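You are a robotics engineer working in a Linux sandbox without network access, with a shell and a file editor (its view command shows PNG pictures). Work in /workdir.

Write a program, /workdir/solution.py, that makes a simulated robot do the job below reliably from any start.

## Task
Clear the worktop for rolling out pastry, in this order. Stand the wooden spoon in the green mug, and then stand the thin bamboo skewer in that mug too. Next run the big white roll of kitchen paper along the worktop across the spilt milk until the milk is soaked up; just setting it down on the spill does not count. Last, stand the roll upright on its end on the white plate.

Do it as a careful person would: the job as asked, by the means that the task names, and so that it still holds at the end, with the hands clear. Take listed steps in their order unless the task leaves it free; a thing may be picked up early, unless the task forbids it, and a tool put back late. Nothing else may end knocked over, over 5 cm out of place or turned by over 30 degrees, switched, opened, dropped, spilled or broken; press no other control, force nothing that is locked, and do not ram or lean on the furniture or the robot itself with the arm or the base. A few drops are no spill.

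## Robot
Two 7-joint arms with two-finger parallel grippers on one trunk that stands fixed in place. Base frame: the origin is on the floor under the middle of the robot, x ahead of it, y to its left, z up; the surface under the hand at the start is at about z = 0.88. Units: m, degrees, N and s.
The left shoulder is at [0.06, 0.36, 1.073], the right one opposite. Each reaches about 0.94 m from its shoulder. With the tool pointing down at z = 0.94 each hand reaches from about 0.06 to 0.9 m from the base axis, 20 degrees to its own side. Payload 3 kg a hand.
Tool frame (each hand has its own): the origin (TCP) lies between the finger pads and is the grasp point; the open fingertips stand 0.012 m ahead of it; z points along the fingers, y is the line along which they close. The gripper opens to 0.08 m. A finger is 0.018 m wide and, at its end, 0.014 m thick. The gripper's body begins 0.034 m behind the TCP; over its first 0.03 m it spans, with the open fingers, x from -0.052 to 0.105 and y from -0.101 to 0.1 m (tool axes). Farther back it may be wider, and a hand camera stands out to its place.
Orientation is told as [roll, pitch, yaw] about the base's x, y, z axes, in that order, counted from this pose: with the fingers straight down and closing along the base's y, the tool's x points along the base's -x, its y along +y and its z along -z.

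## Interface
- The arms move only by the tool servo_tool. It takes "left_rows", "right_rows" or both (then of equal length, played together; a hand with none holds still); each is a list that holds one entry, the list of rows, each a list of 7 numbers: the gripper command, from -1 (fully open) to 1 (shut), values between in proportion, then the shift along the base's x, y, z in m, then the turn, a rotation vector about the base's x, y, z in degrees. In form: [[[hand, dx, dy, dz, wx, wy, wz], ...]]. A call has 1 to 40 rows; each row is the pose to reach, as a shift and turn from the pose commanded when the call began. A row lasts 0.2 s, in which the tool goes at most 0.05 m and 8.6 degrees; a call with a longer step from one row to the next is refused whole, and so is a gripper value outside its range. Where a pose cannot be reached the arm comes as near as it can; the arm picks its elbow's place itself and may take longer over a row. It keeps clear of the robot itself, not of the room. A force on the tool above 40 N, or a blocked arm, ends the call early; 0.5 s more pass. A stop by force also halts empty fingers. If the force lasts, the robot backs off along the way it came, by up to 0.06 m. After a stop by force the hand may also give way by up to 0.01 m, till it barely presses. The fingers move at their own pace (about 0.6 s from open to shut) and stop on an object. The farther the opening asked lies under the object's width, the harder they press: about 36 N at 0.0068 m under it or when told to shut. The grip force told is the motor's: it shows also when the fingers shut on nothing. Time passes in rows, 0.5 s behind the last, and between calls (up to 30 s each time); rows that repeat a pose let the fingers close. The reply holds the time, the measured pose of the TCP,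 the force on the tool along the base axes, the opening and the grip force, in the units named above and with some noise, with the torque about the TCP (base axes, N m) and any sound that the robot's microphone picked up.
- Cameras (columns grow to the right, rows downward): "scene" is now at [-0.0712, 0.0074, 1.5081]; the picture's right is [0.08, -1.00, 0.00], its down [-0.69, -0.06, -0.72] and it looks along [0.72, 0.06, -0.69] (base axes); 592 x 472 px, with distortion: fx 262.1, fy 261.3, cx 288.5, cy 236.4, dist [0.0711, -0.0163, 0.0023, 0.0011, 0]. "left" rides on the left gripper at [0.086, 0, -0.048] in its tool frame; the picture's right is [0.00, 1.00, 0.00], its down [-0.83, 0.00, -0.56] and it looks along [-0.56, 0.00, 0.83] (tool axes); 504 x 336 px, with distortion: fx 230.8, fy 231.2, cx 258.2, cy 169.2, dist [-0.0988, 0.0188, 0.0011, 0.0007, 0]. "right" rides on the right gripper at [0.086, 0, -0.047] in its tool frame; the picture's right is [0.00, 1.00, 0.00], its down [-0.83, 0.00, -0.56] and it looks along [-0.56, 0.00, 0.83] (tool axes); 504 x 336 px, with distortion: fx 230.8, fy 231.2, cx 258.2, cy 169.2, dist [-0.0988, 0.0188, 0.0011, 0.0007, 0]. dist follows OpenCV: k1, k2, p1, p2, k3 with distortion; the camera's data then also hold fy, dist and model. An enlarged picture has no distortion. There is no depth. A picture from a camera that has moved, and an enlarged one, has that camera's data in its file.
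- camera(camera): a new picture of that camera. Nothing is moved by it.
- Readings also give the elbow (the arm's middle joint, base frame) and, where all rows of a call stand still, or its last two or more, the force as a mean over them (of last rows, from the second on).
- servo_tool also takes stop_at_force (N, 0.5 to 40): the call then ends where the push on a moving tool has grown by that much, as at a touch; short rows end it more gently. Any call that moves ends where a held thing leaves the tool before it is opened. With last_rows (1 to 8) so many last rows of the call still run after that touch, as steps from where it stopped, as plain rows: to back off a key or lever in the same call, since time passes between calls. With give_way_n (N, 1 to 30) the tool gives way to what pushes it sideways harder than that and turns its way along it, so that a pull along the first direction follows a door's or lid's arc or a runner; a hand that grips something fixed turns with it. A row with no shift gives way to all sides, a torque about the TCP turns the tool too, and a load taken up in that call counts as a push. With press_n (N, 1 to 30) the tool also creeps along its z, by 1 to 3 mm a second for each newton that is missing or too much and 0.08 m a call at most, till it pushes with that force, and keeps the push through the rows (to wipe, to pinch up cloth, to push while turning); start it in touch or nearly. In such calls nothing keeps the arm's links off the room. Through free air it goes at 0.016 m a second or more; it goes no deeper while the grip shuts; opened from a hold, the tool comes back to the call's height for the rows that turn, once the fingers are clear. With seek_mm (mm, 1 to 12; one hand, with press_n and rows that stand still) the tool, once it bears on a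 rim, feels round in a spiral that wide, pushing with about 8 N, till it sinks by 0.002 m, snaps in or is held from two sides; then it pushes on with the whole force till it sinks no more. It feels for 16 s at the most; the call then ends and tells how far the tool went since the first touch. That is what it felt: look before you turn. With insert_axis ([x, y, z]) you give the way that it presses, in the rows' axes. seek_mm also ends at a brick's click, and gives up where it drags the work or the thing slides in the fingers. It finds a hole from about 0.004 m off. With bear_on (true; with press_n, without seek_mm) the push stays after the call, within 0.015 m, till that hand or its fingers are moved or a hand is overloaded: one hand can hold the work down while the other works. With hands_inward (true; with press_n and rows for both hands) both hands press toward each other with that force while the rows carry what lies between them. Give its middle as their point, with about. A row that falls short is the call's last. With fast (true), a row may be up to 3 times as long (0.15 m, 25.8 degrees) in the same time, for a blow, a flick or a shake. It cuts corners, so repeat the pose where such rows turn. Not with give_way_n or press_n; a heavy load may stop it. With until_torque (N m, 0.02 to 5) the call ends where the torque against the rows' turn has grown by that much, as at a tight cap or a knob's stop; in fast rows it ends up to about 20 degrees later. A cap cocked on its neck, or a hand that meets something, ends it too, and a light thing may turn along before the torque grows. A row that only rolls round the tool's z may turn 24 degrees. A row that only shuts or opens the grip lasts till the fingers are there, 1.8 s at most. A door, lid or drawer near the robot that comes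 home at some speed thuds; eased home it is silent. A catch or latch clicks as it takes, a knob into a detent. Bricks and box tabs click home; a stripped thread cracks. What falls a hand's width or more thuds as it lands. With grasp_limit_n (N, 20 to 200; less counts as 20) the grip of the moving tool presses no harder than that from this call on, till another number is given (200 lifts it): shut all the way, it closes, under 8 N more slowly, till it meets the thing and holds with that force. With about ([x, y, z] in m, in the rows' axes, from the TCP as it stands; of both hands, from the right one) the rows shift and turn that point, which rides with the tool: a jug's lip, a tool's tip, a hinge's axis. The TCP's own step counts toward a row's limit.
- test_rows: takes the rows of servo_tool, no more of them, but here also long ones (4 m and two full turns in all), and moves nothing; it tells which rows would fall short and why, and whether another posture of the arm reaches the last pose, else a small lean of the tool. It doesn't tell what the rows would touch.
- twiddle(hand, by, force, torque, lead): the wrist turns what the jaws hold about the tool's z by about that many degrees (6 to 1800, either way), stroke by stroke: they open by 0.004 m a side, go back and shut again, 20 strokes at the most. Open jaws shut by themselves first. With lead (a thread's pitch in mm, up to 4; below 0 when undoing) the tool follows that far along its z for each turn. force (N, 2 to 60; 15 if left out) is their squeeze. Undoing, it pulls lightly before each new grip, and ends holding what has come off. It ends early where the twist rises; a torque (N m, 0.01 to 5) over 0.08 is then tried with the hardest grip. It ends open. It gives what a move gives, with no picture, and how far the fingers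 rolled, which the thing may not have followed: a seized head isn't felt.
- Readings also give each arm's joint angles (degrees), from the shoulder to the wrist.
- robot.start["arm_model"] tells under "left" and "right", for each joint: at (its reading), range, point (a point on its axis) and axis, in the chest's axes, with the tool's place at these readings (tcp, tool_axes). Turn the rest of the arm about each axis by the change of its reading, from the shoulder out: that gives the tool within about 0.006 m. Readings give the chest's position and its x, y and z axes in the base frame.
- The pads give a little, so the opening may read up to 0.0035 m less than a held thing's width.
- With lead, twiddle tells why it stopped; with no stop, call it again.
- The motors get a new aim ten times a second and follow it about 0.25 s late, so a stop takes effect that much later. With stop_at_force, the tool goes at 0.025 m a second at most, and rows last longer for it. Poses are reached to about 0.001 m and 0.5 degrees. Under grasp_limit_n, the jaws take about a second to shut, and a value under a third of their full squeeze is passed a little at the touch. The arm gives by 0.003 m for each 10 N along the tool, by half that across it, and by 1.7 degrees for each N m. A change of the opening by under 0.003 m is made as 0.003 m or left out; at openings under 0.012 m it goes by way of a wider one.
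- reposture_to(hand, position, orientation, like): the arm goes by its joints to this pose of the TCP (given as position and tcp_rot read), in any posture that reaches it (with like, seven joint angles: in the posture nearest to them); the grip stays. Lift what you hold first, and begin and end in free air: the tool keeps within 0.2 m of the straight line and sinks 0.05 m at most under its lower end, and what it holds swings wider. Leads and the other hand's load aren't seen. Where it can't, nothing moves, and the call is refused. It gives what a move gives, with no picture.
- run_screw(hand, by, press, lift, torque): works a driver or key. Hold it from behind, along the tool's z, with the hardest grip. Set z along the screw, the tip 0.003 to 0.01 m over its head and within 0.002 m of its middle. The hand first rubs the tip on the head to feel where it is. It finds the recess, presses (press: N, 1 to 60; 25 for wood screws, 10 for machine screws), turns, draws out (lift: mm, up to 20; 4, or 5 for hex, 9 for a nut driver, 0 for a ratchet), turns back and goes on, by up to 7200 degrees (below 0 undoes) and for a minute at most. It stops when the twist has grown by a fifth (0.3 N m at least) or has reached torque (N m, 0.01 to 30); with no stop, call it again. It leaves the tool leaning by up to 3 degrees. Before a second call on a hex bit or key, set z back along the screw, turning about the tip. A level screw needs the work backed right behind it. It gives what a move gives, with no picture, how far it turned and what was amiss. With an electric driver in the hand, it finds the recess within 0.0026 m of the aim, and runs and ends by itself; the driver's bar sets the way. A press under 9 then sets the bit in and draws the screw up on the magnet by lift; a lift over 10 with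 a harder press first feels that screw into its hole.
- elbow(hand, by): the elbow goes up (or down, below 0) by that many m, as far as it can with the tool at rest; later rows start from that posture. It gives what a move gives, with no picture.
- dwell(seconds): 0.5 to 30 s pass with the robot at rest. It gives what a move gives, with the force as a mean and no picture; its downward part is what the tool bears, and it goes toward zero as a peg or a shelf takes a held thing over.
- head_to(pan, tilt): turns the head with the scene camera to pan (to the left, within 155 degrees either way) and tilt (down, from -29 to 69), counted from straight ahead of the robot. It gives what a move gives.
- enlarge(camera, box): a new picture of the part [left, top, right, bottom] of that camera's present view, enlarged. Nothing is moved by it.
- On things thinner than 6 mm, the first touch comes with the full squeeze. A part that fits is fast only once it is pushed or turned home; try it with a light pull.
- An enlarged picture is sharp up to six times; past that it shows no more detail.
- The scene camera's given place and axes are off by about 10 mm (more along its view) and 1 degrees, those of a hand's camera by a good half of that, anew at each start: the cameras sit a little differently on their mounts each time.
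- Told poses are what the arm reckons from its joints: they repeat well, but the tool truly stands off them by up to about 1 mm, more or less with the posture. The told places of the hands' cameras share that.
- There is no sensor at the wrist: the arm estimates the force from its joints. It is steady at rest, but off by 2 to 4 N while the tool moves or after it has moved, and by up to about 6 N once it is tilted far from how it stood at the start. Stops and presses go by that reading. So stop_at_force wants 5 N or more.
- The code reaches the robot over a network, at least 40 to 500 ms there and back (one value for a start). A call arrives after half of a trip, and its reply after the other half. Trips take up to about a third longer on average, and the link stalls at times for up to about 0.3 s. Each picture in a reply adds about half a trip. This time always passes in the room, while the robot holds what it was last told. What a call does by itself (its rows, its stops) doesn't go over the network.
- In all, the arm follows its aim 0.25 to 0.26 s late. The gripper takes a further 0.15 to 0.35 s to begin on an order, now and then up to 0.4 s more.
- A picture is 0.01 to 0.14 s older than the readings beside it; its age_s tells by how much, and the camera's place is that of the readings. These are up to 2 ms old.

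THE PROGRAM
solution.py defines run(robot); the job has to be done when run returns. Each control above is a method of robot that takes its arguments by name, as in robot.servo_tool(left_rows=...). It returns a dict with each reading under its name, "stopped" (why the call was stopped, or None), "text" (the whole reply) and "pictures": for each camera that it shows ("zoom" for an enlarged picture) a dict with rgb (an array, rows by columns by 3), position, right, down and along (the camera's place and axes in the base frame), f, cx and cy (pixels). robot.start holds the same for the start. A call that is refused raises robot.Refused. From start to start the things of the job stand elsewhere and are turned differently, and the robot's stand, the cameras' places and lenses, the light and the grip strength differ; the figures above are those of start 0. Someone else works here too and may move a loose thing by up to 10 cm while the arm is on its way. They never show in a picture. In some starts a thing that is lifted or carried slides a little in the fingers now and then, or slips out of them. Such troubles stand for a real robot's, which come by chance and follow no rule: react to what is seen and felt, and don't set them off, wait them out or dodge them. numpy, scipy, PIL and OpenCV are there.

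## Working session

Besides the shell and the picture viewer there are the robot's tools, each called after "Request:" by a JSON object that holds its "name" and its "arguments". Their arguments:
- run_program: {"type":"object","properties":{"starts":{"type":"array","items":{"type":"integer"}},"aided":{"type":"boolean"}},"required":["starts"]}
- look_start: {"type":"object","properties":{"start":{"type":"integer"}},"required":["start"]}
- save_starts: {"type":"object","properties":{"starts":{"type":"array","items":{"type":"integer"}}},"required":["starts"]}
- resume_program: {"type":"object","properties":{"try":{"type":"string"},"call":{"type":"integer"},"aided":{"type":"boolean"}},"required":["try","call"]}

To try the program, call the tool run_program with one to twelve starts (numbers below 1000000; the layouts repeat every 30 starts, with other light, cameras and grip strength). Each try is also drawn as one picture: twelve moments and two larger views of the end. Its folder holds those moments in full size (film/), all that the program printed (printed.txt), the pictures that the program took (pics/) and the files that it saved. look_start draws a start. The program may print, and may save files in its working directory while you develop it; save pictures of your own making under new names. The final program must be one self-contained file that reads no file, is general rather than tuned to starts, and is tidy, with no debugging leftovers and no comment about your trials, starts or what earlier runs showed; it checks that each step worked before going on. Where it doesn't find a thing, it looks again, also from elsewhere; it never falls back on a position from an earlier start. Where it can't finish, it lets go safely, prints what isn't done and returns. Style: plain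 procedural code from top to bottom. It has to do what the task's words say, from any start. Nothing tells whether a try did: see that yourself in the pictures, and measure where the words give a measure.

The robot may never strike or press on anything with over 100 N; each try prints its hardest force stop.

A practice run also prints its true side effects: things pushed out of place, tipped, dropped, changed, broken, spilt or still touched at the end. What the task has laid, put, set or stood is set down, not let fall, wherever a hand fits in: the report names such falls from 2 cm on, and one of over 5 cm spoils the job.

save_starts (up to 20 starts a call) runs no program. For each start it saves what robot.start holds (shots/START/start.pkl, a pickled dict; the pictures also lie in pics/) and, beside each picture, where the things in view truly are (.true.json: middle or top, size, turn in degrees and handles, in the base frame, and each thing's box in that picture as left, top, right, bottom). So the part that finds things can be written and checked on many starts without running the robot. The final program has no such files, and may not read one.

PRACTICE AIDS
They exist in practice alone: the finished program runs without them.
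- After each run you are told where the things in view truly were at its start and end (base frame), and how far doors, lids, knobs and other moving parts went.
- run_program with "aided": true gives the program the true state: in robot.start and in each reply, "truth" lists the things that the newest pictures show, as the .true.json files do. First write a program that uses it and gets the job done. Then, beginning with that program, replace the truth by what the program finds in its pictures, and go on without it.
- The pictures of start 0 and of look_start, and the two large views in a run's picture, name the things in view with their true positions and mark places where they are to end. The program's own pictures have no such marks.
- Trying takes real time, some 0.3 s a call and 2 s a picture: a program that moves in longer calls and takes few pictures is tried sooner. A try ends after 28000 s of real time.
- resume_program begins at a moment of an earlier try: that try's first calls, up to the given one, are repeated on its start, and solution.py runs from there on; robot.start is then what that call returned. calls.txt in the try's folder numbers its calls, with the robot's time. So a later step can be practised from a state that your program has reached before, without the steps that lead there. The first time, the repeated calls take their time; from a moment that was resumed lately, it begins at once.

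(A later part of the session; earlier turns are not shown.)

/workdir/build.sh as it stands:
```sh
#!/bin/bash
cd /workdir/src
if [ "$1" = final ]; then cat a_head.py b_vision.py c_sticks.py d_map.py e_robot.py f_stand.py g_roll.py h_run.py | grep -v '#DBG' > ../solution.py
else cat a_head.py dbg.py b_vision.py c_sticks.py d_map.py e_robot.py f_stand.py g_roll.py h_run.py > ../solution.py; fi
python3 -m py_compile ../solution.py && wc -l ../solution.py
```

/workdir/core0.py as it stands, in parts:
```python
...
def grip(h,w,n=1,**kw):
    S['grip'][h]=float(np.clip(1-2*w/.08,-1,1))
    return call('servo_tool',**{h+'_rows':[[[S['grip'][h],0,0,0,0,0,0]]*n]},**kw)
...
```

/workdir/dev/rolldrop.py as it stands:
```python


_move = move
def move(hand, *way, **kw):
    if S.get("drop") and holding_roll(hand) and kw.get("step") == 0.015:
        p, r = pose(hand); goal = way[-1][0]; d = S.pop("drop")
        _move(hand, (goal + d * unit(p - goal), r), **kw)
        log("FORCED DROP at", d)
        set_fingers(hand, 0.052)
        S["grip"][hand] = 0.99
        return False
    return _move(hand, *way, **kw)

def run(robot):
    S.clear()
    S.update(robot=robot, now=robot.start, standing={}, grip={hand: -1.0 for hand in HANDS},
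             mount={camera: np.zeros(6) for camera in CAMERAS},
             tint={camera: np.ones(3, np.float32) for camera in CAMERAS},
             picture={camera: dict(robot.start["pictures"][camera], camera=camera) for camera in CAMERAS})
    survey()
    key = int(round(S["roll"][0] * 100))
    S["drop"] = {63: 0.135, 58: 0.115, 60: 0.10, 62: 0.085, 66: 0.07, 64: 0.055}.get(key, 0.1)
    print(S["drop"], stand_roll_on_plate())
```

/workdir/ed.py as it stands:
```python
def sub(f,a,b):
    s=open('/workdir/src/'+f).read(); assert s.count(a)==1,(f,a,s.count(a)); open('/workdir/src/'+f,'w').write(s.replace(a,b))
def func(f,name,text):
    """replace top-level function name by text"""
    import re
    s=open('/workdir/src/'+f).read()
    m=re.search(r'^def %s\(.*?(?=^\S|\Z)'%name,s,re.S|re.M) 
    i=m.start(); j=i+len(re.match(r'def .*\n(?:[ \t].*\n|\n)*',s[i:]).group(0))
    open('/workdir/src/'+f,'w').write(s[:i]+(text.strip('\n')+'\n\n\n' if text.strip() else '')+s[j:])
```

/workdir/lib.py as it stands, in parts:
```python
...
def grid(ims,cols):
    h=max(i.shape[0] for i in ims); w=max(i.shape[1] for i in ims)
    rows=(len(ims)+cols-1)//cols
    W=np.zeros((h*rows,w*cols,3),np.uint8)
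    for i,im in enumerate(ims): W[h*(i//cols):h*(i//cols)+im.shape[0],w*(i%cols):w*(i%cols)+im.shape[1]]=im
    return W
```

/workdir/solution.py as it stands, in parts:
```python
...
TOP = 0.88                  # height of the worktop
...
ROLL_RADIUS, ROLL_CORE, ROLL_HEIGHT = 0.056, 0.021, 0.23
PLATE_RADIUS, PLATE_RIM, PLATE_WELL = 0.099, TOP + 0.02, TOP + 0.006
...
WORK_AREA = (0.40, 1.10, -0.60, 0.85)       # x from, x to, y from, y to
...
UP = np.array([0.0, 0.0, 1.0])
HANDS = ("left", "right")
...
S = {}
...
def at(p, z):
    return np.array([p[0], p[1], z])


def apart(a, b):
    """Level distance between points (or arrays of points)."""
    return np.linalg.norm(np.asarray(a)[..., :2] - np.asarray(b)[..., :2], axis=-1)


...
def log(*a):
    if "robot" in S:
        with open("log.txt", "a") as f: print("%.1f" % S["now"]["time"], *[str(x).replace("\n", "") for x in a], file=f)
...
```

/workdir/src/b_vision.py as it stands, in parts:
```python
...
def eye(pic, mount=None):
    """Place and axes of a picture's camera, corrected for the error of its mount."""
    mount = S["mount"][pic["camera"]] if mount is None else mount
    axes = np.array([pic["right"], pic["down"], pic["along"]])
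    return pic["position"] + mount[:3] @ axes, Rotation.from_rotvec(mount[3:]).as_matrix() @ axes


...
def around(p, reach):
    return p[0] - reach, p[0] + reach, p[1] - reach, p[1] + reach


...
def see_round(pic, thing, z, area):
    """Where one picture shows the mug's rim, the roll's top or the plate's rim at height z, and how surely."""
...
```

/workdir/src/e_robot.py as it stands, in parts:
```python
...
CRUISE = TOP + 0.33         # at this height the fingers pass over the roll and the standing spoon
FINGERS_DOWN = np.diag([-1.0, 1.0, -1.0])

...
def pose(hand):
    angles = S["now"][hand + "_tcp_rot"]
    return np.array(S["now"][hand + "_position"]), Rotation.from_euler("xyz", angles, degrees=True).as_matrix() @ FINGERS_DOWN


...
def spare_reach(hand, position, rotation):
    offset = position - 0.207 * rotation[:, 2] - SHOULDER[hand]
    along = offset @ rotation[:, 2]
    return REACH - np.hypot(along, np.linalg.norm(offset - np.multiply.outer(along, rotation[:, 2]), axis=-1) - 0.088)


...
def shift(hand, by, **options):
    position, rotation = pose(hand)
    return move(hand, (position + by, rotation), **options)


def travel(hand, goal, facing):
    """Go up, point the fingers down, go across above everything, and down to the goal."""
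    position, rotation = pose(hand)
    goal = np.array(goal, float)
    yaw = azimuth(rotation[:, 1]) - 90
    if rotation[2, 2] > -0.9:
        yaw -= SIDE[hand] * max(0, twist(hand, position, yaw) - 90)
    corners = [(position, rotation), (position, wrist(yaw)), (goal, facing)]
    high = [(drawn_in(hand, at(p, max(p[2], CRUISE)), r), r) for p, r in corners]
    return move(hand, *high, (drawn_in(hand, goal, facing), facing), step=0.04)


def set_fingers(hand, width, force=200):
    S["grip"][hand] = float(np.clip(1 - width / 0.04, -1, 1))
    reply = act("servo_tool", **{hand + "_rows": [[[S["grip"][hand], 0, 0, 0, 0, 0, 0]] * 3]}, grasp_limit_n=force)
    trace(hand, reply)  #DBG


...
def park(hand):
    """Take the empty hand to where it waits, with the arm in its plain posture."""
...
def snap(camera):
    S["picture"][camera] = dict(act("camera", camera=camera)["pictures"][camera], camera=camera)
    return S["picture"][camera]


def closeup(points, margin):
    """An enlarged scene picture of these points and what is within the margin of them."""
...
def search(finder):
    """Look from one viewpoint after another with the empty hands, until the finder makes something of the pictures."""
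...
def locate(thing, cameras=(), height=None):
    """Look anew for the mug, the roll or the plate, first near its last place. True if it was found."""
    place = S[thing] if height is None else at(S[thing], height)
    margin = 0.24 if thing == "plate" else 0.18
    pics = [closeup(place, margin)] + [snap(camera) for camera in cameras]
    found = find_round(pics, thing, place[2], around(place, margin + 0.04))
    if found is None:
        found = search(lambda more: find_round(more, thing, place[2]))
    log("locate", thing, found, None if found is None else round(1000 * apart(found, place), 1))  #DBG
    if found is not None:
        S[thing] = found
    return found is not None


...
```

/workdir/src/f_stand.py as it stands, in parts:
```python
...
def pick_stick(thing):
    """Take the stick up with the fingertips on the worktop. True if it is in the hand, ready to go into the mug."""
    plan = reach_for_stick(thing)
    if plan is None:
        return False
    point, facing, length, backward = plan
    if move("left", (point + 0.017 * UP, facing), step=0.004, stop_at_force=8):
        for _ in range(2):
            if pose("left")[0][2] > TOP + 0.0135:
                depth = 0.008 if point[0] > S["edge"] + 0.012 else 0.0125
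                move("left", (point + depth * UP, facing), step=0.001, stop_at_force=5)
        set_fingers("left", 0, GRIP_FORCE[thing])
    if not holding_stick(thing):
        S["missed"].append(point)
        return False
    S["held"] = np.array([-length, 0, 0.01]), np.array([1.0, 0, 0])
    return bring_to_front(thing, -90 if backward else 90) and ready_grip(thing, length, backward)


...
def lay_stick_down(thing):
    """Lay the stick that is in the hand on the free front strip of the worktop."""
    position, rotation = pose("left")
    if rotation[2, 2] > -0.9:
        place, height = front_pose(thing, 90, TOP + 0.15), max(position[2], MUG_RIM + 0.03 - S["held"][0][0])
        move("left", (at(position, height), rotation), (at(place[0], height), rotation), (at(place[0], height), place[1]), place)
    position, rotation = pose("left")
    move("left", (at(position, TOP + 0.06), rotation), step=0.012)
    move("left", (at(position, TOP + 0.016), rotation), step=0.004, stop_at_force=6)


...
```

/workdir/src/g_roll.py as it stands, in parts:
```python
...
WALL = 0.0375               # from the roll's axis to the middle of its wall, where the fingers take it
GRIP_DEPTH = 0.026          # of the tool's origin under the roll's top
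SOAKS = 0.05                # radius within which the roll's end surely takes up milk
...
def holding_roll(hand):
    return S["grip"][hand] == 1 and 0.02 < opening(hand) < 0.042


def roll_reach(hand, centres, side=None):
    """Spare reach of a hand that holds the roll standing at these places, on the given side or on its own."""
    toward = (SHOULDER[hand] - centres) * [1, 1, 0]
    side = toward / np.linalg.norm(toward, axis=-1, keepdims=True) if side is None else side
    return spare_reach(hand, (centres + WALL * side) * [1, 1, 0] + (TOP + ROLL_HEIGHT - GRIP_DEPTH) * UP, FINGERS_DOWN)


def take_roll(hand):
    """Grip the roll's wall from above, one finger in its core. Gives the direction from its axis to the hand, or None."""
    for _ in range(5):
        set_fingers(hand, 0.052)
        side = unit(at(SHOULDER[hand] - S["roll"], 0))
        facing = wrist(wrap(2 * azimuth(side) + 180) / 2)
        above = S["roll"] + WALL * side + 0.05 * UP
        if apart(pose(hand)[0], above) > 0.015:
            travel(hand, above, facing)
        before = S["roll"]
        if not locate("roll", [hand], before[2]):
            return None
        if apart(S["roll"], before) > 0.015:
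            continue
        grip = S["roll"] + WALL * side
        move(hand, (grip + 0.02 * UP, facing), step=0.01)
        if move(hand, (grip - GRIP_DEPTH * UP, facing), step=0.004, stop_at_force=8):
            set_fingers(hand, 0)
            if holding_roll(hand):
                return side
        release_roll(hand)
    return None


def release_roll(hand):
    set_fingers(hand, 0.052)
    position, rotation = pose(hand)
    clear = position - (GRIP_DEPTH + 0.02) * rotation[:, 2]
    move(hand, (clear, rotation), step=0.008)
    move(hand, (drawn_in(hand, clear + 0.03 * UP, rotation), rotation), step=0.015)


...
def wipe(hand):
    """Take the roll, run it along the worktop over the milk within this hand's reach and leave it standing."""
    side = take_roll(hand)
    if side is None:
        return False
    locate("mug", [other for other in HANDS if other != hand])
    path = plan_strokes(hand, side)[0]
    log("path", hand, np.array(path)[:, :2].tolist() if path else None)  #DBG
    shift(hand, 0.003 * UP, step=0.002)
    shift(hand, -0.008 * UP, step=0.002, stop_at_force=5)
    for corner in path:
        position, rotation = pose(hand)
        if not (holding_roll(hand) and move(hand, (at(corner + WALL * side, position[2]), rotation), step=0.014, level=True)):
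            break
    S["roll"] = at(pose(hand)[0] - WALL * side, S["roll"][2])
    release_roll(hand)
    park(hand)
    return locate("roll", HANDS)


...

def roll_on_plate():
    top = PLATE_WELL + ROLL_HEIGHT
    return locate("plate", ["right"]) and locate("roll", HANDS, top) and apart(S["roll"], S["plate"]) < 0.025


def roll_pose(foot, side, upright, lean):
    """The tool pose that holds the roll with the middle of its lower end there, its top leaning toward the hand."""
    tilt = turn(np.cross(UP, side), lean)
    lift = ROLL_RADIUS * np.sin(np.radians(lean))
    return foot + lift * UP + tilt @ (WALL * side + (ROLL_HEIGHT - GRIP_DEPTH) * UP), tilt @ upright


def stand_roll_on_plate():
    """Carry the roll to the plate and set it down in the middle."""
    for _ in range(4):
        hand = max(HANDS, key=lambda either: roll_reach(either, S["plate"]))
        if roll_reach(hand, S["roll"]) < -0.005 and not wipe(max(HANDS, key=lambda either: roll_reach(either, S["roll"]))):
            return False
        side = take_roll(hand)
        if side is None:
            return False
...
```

View /workdir/runs/017_start4/film.png

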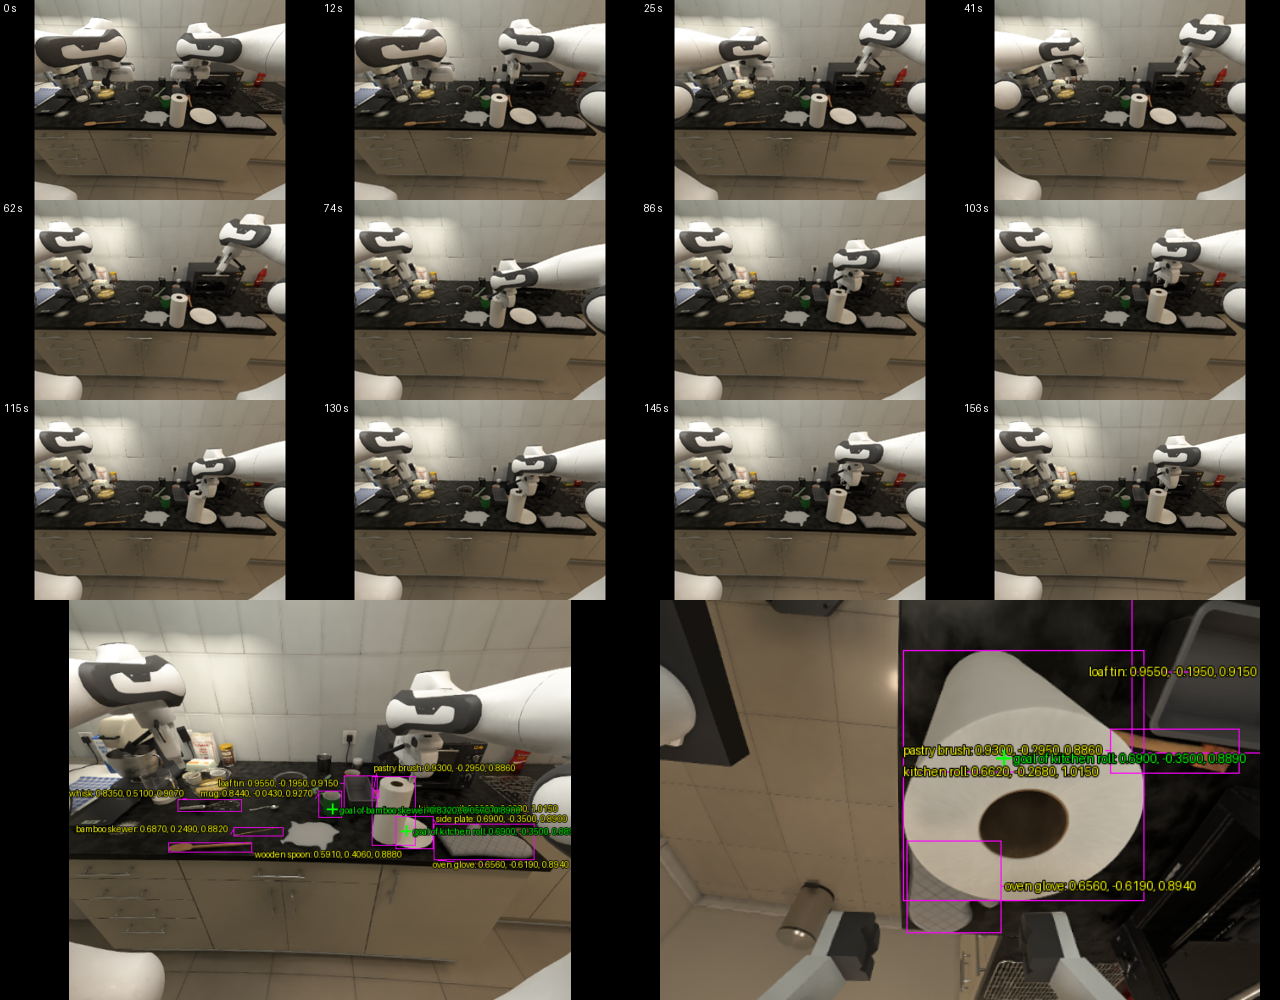

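```bash
cd /workdir && for d in runs/01[1-6]_start*; do awk '/DONE soak/{f=1} f&&/ op 0.0[23]/&&!g{g=1; z0=$0} f&&/ op 0.0[23]/&&/force on the tool changed/{print z0 "\n" $0; exit}' $d/log.txt | python3 -c "
import sys,re
L=sys.stdin.read().strip().split('\n')
if len(L)==2:
    a,b=[eval(re.findall(r'\[([^\]]*)\]',l)[0]) for l in L]; r=eval(re.findall(r'\[([^\]]*)\]',L[1])[1]); print('%.1f'%(1000*(b[2]-a[2])-6)+('L' if abs(r[0])>2 else ''),end=' ')
"; done; echo; ./lg 016 100 371 415 all | cut -c1-150
```

```text
0.7 0.5 2.3L 0.6 0.5 0.4 0.4 0.3 0.7 1.5L 0.4 4.7 0.4 0.3 0.6 0.4 0.3 1.2 0.3 0.4 0.2 0.5 0.3 0.4 0.4 0.5 -0.1 0.2 0.5 0.3 0.3 0.1 0.5 0.1 0.1 19.5 0.1 0.1 0.3 0.0 -0.1 -0.1 0.4 0.5 0.3 
371.4 r [0.6592,-0.36,1.2704] [0.1,-14.8,59.3] F [-1.2,-1.3,0.2] op 0.0525 0.0 q [9,4,-14,87,14,83,-65] 
371.4 locate roll [ 0.6307 -0.1439 1.11 ] 1.1
371.4 milk left cm2 0.32 unseen 0
371.4 DONE soak up the milk
376.5 r [0.6593,-0.3601,1.2704] [0.1,-14.8,59.3] F [-1.1,-1.2,0.3] op 0.0525 0.0 q [9,4,-14,87,14,83,-65] 
381.7 r [0.5957,-0.157,1.185] [0.2,0.1,-69.1] F [-0.7,-0.6,0.6] op 0.0525 0.0 q [25,2,-4,100,0,78,90] 
383.0 r [0.5962,-0.1578,1.1602] [-0.4,-0.2,-69.0] F [-1.0,-0.1,2.4] op 0.0525 0.2 q [25,2,-4,103,0,76,90] 
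383.0 locate roll [ 0.6316 -0.1432 1.11 ] 1.1
386.1 r [0.5962,-0.1564,1.1295] [0.3,0.1,-69.5] F [-0.7,-0.4,2.5] op 0.0525 0.0 q [25,2,-4,107,0,70,90] 
389.6 r [0.5967,-0.1563,1.0847] [0.2,0.1,-69.0] F [-0.8,-1.4,1.7] op 0.0525 0.0 q [25,4,-4,112,0,64,90] 
391.5 r [0.5968,-0.1559,1.0852] [-0.2,0.2,-69.0] F [-1.0,-0.3,4.0] op 0.0296 44.4 q [25,4,-4,111,1,65,90] 
393.4 r [0.5957,-0.1568,1.1208] [-0.1,0.1,-69.0] F [-0.1,-0.9,-2.2] op 0.0294 45.0 q [24,3,-4,108,0,70,90] 
397.5 r [0.6541,-0.3639,1.1226] [-0.1,0.1,-69.1] F [-0.2,-0.4,-1.2] op 0.0294 44.9 q [12,6,-13,103,2,71,68] 
397.5 locate plate [ 0.6883 -0.3503 0.9 ] 0.4
401.5 r [0.6543,-0.3642,1.0913] [-0.1,0.2,-69.0] F [0.3,-1.3,2.2] op 0.0294 45.1 q [12,7,-13,106,2,67,67] stopped in row 13 (right hand): FORCE 
403.4 r [0.6542,-0.3631,1.0913] [0.0,0.2,-69.1] F [-0.4,-1.4,1.4] op 0.0515 0.1 q [12,7,-13,106,2,67,67] 
405.7 r [0.6547,-0.3633,1.1371] [0.0,0.2,-69.1] F [-1.7,0.8,-0.3] op 0.0515 0.1 q [12,6,-13,101,2,73,68] 
407.4 r [0.6538,-0.3632,1.1674] [0.0,0.2,-69.1] F [-0.9,-1.2,0.3] op 0.0515 0.1 q [12,6,-13,97,2,77,68] 
412.7 r [0.6597,-0.3608,1.2676] [-0.2,-14.1,53.6] F [-1.8,-0.5,1.4] op 0.0515 0.1 q [7,3,-11,89,12,81,-59] 
414.2 r [0.6597,-0.3595,1.2695] [-0.2,-15.2,59.8] F [-0.5,0.4,0.4] op 0.0515 0.0 q [6,4,-11,88,14,82,-66] 
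414.2 locate plate [ 0.6882 -0.3504 0.9 ] 0.1
414.2 locate roll [ 0.688 -0.3501 1.116 ] 1.6
414.2 DONE stand the roll on the plate
414.2 locate mug [0.8387 0.1195 0.975 ] 0.2
414.2 standing spoon [0.8924 0.9979 1. ]
414.2 stands spoon [[-0.02 0.022 0.884 ] [ 0.0713 -0.1108 1.1358]]
414.2 locate mug [0.8387 0.1195 0.975 ] 0.1
414.2 standing spoon [0.8904 0.9979 1. ]
414.2 standing skewer [0. 0. 0.]
414.2 stands skewer None
```

```bash
cd /workdir && for d in runs/01[1-6]_start*; do z=$(awk '/DONE soak/{f=1} f&&/ op 0.0[23]/&&/force on the tool changed/{print $5; exit}' $d/log.txt | tr -d ']'); [ -n "$z" ] && python3 -c "
z=float('$z')
if z>1.094: print('$d',z)"; done
```

```text
runs/013_start62 1.0948
runs/016_start90 1.1098
```

```bash
cd /workdir && ./lg 016 90 315 348 all | cut -c1-170 | head -16; grep -n "force on the tool changed" runs/016_start90/log.txt | tail -1 | cut -c1-400
```

```text
316.0 r [0.5971,-0.1191,1.1849] [-0.1,-0.2,-66.1] F [-2.0,-1.0,2.5] op 0.0518 0.1 q [21,5,3,96,0,80,90] 
317.4 r [0.5968,-0.1201,1.1603] [0.1,0.3,-65.5] F [0.0,-0.6,1.0] op 0.0518 0.0 q [21,4,3,100,0,76,90] 
317.4 locate roll [ 0.6325 -0.1038 1.11 ] 1.2
320.4 r [0.5989,-0.1189,1.1298] [0.0,-0.2,-66.0] F [-0.2,-0.9,2.0] op 0.0518 0.1 q [21,5,3,103,0,72,90] 
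323.9 r [0.5981,-0.1192,1.0841] [0.0,-0.2,-66.0] F [-0.8,-1.0,0.5] op 0.0518 0.1 q [21,7,3,108,-1,65,91] 
325.9 r [0.598,-0.1188,1.0843] [0.1,0.1,-66.0] F [-1.1,-0.6,1.9] op 0.0299 26.0 q [21,7,3,108,0,65,90] 
327.8 r [0.5982,-0.1196,1.1215] [-0.1,0.1,-66.0] F [-2.3,-1.4,-2.4] op 0.0295 26.3 q [21,6,3,104,0,70,90] 
331.7 r [0.6566,-0.3147,1.1227] [0.3,0.0,-66.0] F [-1.4,1.6,-2.5] op 0.0295 26.4 q [10,7,-6,102,1,71,70] 
331.7 locate plate [ 0.6913 -0.2999 0.9 ] 0.3
334.4 r [0.6565,-0.3146,1.1098] [0.3,0.0,-66.0] F [0.1,-0.1,-0.3] op 0.0295 26.0 q [10,7,-6,104,1,69,70] stopped in row 6 (right hand): FORCE 
336.3 r [0.6565,-0.3146,1.1098] [0.3,0.0,-66.0] F [0.1,-1.4,1.2] op 0.0518 0.0 q [10,7,-6,104,1,69,70] 
338.7 r [0.6566,-0.3148,1.1555] [0.3,0.0,-66.0] F [-2.0,-1.2,-0.3] op 0.0518 0.1 q [10,6,-6,98,1,75,70] 
340.3 r [0.6562,-0.3145,1.1861] [0.3,0.0,-66.0] F [0.9,0.5,0.7] op 0.0518 0.2 q [9,6,-6,94,1,80,70] 
345.6 r [0.6608,-0.3608,1.2698] [0.0,-15.1,60.1] F [-0.5,-0.2,-0.4] op 0.0518 0.0 q [2,4,-6,87,14,83,-66] 
346.7 r [0.6597,-0.3595,1.2696] [-0.1,-15.1,60.0] F [-1.4,0.9,0.1] op 0.0518 0.0 q [2,4,-6,87,14,83,-66] 
346.7 locate plate [ 0.6913 -0.2998 0.9 ] 0.0
136:334.4     r [0.6565, -0.3146, 1.1098] [0.3, 0.0, -66.0] F [0.1, -0.1, -0.3] op 0.0295 26.0 q [10, 7, -6, 104, 1, 69, 70] stopped in row 6 (right hand): the force on the tool changed by as much as was asked; the commanded pose now lies on the row's line, as far along as the tool got
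```

```bash
cd /workdir && cat > dev/zoomat.py <<'EOF'
import sys,glob,cv2
sys.path.insert(0,'/workdir')
from lib import grid
ims=[]
for a in sys.argv[2:]:
    run,s,t=a.split(':'); d=f'/workdir/runs/{run}_start{s}'; t=float(t)
    calls=[l.split() for l in open(d+'/calls.txt')]; calls=[(float(c[1]),c[3]) for c in calls if len(c)>3 and c[0].isdigit()]
    zooms=sorted(glob.glob(d+'/pics/*_zoom.png')); idx=[i for i,c in enumerate(calls) if c[1]=='enlarge']
    i=next(i for i,c in enumerate(calls) if c[0]>=t-0.051 and c[1]=='enlarge')
    im=cv2.imread(zooms[idx.index(i)]); cv2.putText(im,a,(3,14),0,.5,(0,255,255),1); ims.append(im)
cv2.imwrite('/tmp/m.png',grid(ims,int(sys.argv[1])))
EOF
python3 dev/zoomat.py 2 016:90:331.7 016:100:397.5
```

```text
(no output)
```

View /tmp/m.png

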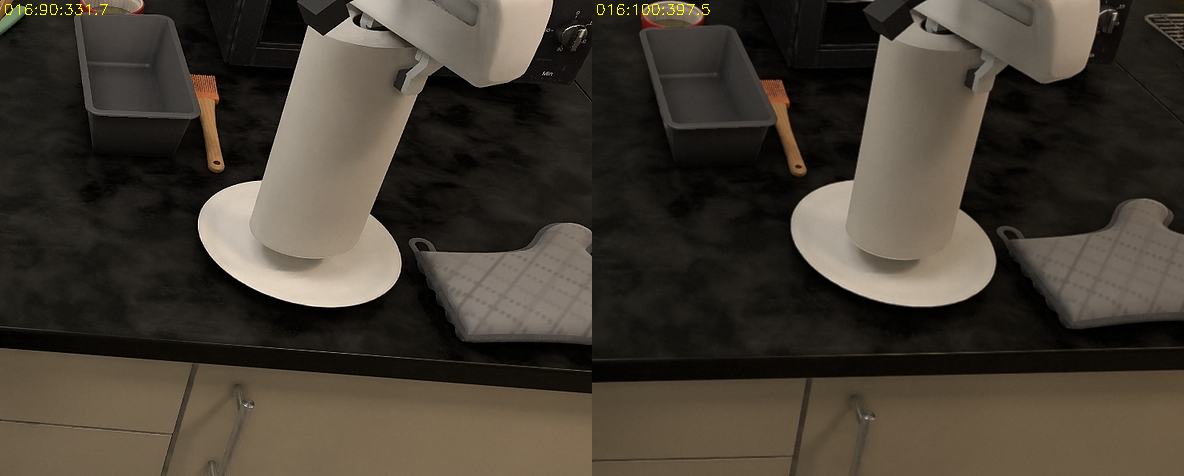

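```bash
cd /workdir && cat > /tmp/e.py <<'EOF'
from ed import *
func('b_vision.py','find_round','''
def find_round(pics, thing, z, area=WORK_AREA, rises=(0,)):
    """The centre on which the pictures agree best, at height z or higher by one of the rises, or None."""
    places, weights = [], []
    for pic in pics:
        centre, share = see_round(pic, thing, z, area)
        if share > 0.45:
            sight = eye(pic)[0] - centre
            places.append(centre + np.outer(rises, sight / sight[2]))
            weights.append(share ** 3 * (sight[2] / (sight @ sight)) ** 0.7)
    if not places:
        return None
    places, weights = np.stack(places, 1), np.array(weights)
    gaps = apart(places[:, :, None], places[:, None])
    support = np.exp(-(gaps / 0.008) ** 2) @ weights * (1 - 2 * np.abs(rises))[:, None]
    rise, best = np.unravel_index(support.argmax(), support.shape)
    chosen = gaps[rise, best] < 0.008
    return np.average(places[rise, chosen], axis=0, weights=weights[chosen])
''')
func('e_robot.py','locate','''
def locate(thing, cameras=(), rises=(0,)):
    """Look anew for the mug, the roll or the plate, first near its last place. True if it was found."""
    place, margin = S[thing], 0.24 if thing == "plate" else 0.18
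    pics = [closeup(place, margin)] + [snap(camera) for camera in cameras]
    found = find_round(pics, thing, place[2], around(place, margin + 0.04), rises)
    if found is None:
        found = search(lambda more: find_round(more, thing, place[2], WORK_AREA, rises))
    log("locate", thing, found, None if found is None else round(1000 * apart(found, place), 1))  #DBG
    if found is not None:
        S[thing] = found
    return found is not None
''')
sub('e_robot.py','''def travel(hand, goal, facing):''','''def touch_down(hand, height, step):
    """Lower the tool until it bears, as is expected at this height. The force reading is noisy: a stop above it is tried again."""
    position, rotation = pose(hand)
    for _ in range(3):
        move(hand, (at(position, height - 0.004), rotation), step=step, stop_at_force=5)
        if pose(hand)[0][2] < height + 0.0015:
            break


def travel(hand, goal, facing):''')
sub('f_stand.py','''        for _ in range(2):
            if pose("left")[0][2] > TOP + 0.0135:
                depth = 0.008 if point[0] > S["edge"] + 0.012 else 0.0125
                move("left", (point + depth * UP, facing), step=0.001, stop_at_force=5)
''','''        touch_down("left", TOP + (FINGERTIPS if point[0] > S["edge"] + 0.012 else FINGERTIPS + 0.0045), 0.001)
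''')
sub('f_stand.py','''    move("left", (at(position, TOP + 0.016), rotation), step=0.004, stop_at_force=6)
''','''    touch_down("left", TOP + FINGERTIPS + 0.007, 0.004)
''')
sub('e_robot.py','''FINGERS_DOWN = np.diag''','''FINGERTIPS = 0.012          # ahead of the tool's origin
FINGERS_DOWN = np.diag''')
sub('g_roll.py','GRIP_DEPTH = 0.026 ','GRIP_DEPTH = 0.028 ')
sub('g_roll.py','if not locate("roll", [hand], before[2]):','if not locate("roll", [hand]):')
sub('g_roll.py','''        move(hand, (grip + 0.02 * UP, facing), step=0.01)
        if move(hand, (grip - GRIP_DEPTH * UP, facing), step=0.004, stop_at_force=8):
            set_fingers(hand, 0)
''','''        move(hand, (grip + 0.02 * UP, facing), step=0.01)
        move(hand, (grip - GRIP_DEPTH * UP, facing), step=0.004, stop_at_force=8)
        if pose(hand)[0][2] < grip[2] - GRIP_DEPTH + 0.008:
            set_fingers(hand, 0)
''')
sub('g_roll.py','''    shift(hand, 0.003 * UP, step=0.002)
    shift(hand, -0.008 * UP, step=0.002, stop_at_force=5)
''','''    height = pose(hand)[0][2]
    shift(hand, 0.003 * UP, step=0.002)
    touch_down(hand, height - 0.001, 0.002)
''')
func('g_roll.py','roll_on_plate','')
func('g_roll.py','stand_roll_on_plate','''
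def carry_to_plate(hand, side):
    """Lift the held roll just over the plate's rim, carry it to the middle and set it down there."""
    upright, height, lean = pose(hand)[1], PLATE_RIM + 0.014, 0
    while lean < 12 and spare_reach(hand, *roll_pose(at(S["plate"], height), side, upright, lean)) < 0:
        lean += 1
    carried = move(hand, roll_pose(at(S["roll"], height), side, upright, 0), step=0.01)
    for _ in range(3):
        target = S["plate"]
        carried = carried and move(hand, roll_pose(at(target, height), side, upright, lean), step=0.02)
        if not (carried and holding_roll(hand) and locate("plate")) or apart(S["plate"], target) < 0.008:
            break
    if holding_roll(hand):
        floor = PLATE_WELL if apart(pose(hand)[0], S["plate"]) < PLATE_RADIUS else TOP
        touch_down(hand, roll_pose(at(target, floor), side, upright, lean)[0][2], 0.003)


def stand_roll_on_plate():
    """Set the roll down on the plate, and take it up again until it is seen standing in the middle."""
    for slack in (0.013, 0.013, 0.02, 0.03, 0.03):
        hand = max(HANDS, key=lambda either: roll_reach(either, S["plate"]))
        if roll_reach(hand, S["roll"]) < -0.005 and apart(S["roll"], S["plate"]) > PLATE_RADIUS:
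            wipe(max(HANDS, key=lambda either: roll_reach(either, S["roll"])))
        side = take_roll(hand)
        if side is None:
            break
        carry_to_plate(hand, side)
        S["roll"] = at(pose(hand)[0] - WALL * side, PLATE_WELL + ROLL_HEIGHT)
        release_roll(hand)
        park(hand)
        if not (locate("plate", ["right"]) and locate("roll", HANDS, np.arange(-0.006, 0.021, 0.002))):
            return False
        if apart(S["roll"], S["plate"]) < slack:
            return True
    return apart(S["roll"], S["plate"]) < 0.03
''')
EOF
python3 /tmp/e.py && ./build.sh && sed -i 's/kw.get("step") == 0.015/kw.get("step") == 0.02/; s/{63: 0.135, 58: 0.115, 60: 0.10, 62: 0.085, 66: 0.07, 64: 0.055}/{63: 0.18, 58: 0.125, 60: 0.093, 62: 0.085, 66: 0.07, 64: 0.055}/' dev/rolldrop.py && cat dev/rolldrop.py >> solution.py
```

```text
1241 ../solution.py
```

Request:
{"name": "run_program", "arguments": {"starts": [0,1,3,4,5,6], "aided": true}}

```text
start 0: the program ran to its end; ended at 125 s after 67 calls; force stops 0; side effects: none; picture: runs/018_start0/film.png
truly, at the start (base frame, m): wooden spoon middle [0.739, 0.461, 0.888], turned 98.0 degrees; mug middle [0.835, 0.082, 0.927], turned 179.0 degrees; bamboo skewer middle [0.604, 0.513, 0.882], turned -86.0 degrees; kitchen roll middle [0.632, -0.077, 0.995], turned -128.0 degrees; side plate middle [0.69, -0.3, 0.89], turned -90.0 degrees
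truly, at the end (base frame, m): wooden spoon middle [0.739, 0.461, 0.888], turned 98.0 degrees; mug middle [0.835, 0.082, 0.927], turned 179.0 degrees; bamboo skewer middle [0.604, 0.513, 0.882], turned -86.0 degrees; kitchen roll middle [0.691, -0.301, 1.001], turned -127.0 degrees; side plate middle [0.69, -0.3, 0.89], turned -90.0 degrees; oven glove middle [0.657, -0.569, 0.894], turned -86.0 degrees; whisk middle [0.835, 0.56, 0.907], turned -87.0 degrees
truly, parts that move: oven door turns from 0 (shut) to 88 (open) degrees: -0 at the start, -0 to -0 on the way, -0 at the end
0.18 True

start 1: the program ran to its end; ended at 158 s after 80 calls; force stops 0; side effects: kitchen roll tipped; kitchen roll on the floor; picture: runs/018_start1/film.png
truly, at the start (base frame, m): wooden spoon middle [0.601, 0.543, 0.888], turned -145.0 degrees; mug middle [0.801, 0.113, 0.927], turned -98.0 degrees; bamboo skewer middle [0.572, 0.326, 0.882], turned 80.0 degrees; kitchen roll middle [0.578, -0.075, 0.995], turned -151.0 degrees; side plate middle [0.64, -0.3, 0.89], turned -90.0 degrees; teaspoon middle [0.8, 0.31, 0.887], turned -82.0 degrees; whisk middle [0.785, 0.56, 0.907], turned -87.0 degrees
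truly, at the end (base frame, m): wooden spoon middle [0.601, 0.543, 0.888], turned -145.0 degrees; mug middle [0.801, 0.113, 0.927], turned -98.0 degrees; bamboo skewer middle [0.572, 0.326, 0.882], turned 80.0 degrees; kitchen roll middle [0.437, -0.114, 0.054], turned 177.0 degrees; side plate middle [0.64, -0.3, 0.89], turned -90.0 degrees; whisk middle [0.785, 0.56, 0.907], turned -87.0 degrees; oven door middle [0.997, -0.462, 1.023], turned to -0.0 degrees (shut 0.0, open 88.0); teaspoon middle [0.8, 0.31, 0.887], turned -82.0 degrees; oven glove middle [0.606, -0.569, 0.894], turned -86.0 degrees
truly, parts that move: oven door turns from 0 (shut) to 88 (open) degrees: -0 at the start, -0 to -0 on the way, -0 at the end
0.125 False

start 3: the program ran to its end; ended at 127 s after 67 calls; force stops 0; side effects: none; picture: runs/018_start3/film.png
truly, at the start (base frame, m): wooden spoon middle [0.695, 0.352, 0.888], turned -97.0 degrees; mug middle [0.821, 0.078, 0.927], turned -129.0 degrees; bamboo skewer middle [0.599, 0.325, 0.882], turned 79.0 degrees; kitchen roll middle [0.604, -0.1, 0.995], turned -102.0 degrees; side plate middle [0.69, -0.3, 0.89], turned -90.0 degrees; teaspoon middle [0.85, 0.31, 0.887], turned -82.0 degrees; loaf tin middle [0.955, -0.145, 0.915], turned 2.0 degrees; whisk middle [0.835, 0.56, 0.907], turned -87.0 degrees
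truly, at the end (base frame, m): wooden spoon middle [0.695, 0.352, 0.888], turned -97.0 degrees; mug middle [0.821, 0.078, 0.927], turned -129.0 degrees; bamboo skewer middle [0.599, 0.325, 0.882], turned 79.0 degrees; kitchen roll middle [0.689, -0.301, 1.001], turned -102.0 degrees; side plate middle [0.69, -0.3, 0.89], turned -90.0 degrees; oven glove middle [0.656, -0.569, 0.894], turned -86.0 degrees; whisk middle [0.835, 0.56, 0.907], turned -87.0 degrees
truly, parts that move: oven door turns from 0 (shut) to 88 (open) degrees: -0 at the start, -0 to -0 on the way, -0 at the end
0.093 True

start 4: the program ran to its end; ended at 138 s after 69 calls; force stops 0; side effects: none; picture: runs/018_start4/film.png
truly, at the start (base frame, m): wooden spoon middle [0.591, 0.406, 0.888], turned 97.0 degrees; mug middle [0.844, -0.043, 0.927], turned 50.0 degrees; bamboo skewer middle [0.687, 0.249, 0.882], turned -74.0 degrees; kitchen roll middle [0.617, -0.135, 0.995], turned -27.0 degrees; side plate middle [0.69, -0.35, 0.89], turned -90.0 degrees
truly, at the end (base frame, m): wooden spoon middle [0.591, 0.406, 0.888], turned 97.0 degrees; mug middle [0.844, -0.043, 0.927], turned 50.0 degrees; bamboo skewer middle [0.687, 0.249, 0.882], turned -74.0 degrees; kitchen roll middle [0.688, -0.353, 1.001], turned -24.0 degrees; side plate middle [0.69, -0.35, 0.89], turned -90.0 degrees; whisk middle [0.835, 0.51, 0.907], turned -87.0 degrees
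truly, parts that move: oven door turns from 0 (shut) to 88 (open) degrees: -0 at the start, -0 to -0 on the way, -0 at the end
0.085 True

start 5: the program ran to its end; ended at 129 s after 69 calls; force stops 0; side effects: none; picture: runs/018_start5/film.png
truly, at the start (base frame, m): wooden spoon middle [0.693, 0.371, 0.888], turned 93.0 degrees; mug middle [0.883, 0.032, 0.927], turned 5.0 degrees; bamboo skewer middle [0.599, 0.507, 0.882], turned -82.0 degrees; kitchen roll middle [0.663, -0.071, 0.995], turned -150.0 degrees; side plate middle [0.662, -0.292, 0.89], turned -8.0 degrees
truly, at the end (base frame, m): wooden spoon middle [0.693, 0.371, 0.888], turned 93.0 degrees; mug middle [0.883, 0.032, 0.927], turned 5.0 degrees; bamboo skewer middle [0.599, 0.507, 0.882], turned -82.0 degrees; kitchen roll middle [0.651, -0.293, 1.001], turned -156.0 degrees; side plate middle [0.662, -0.292, 0.89], turned -8.0 degrees; oven glove middle [0.656, -0.569, 0.894], turned -86.0 degrees; whisk middle [0.835, 0.56, 0.907], turned -87.0 degrees
0.07 True

start 6: the program ran to its end; ended at 120 s after 69 calls; force stops 0; side effects: none; picture: runs/018_start6/film.png
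truly, at the start (base frame, m): wooden spoon middle [0.629, 0.568, 0.888], turned 96.0 degrees; mug middle [0.817, 0.107, 0.927], turned 75.0 degrees; bamboo skewer middle [0.56, 0.278, 0.882], turned 94.0 degrees; kitchen roll middle [0.644, -0.062, 0.995], turned 47.0 degrees; side plate middle [0.69, -0.3, 0.89], turned -90.0 degrees
truly, at the end (base frame, m): wooden spoon middle [0.629, 0.568, 0.888], turned 96.0 degrees; mug middle [0.817, 0.107, 0.927], turned 75.0 degrees; bamboo skewer middle [0.56, 0.278, 0.882], turned 94.0 degrees; kitchen roll middle [0.685, -0.282, 1.004], turned 36.0 degrees; side plate middle [0.69, -0.3, 0.89], turned -90.0 degrees; oven glove middle [0.657, -0.569, 0.894], turned -86.0 degrees; whisk middle [0.835, 0.56, 0.907], turned -87.0 degrees
truly, parts that move: oven door turns from 0 (shut) to 88 (open) degrees: -0 at the start, -0 to -0 on the way, -0 at the end
0.055 True
```

```bash
cd /workdir && ./build.sh
```

```text
1241 ../solution.py
```

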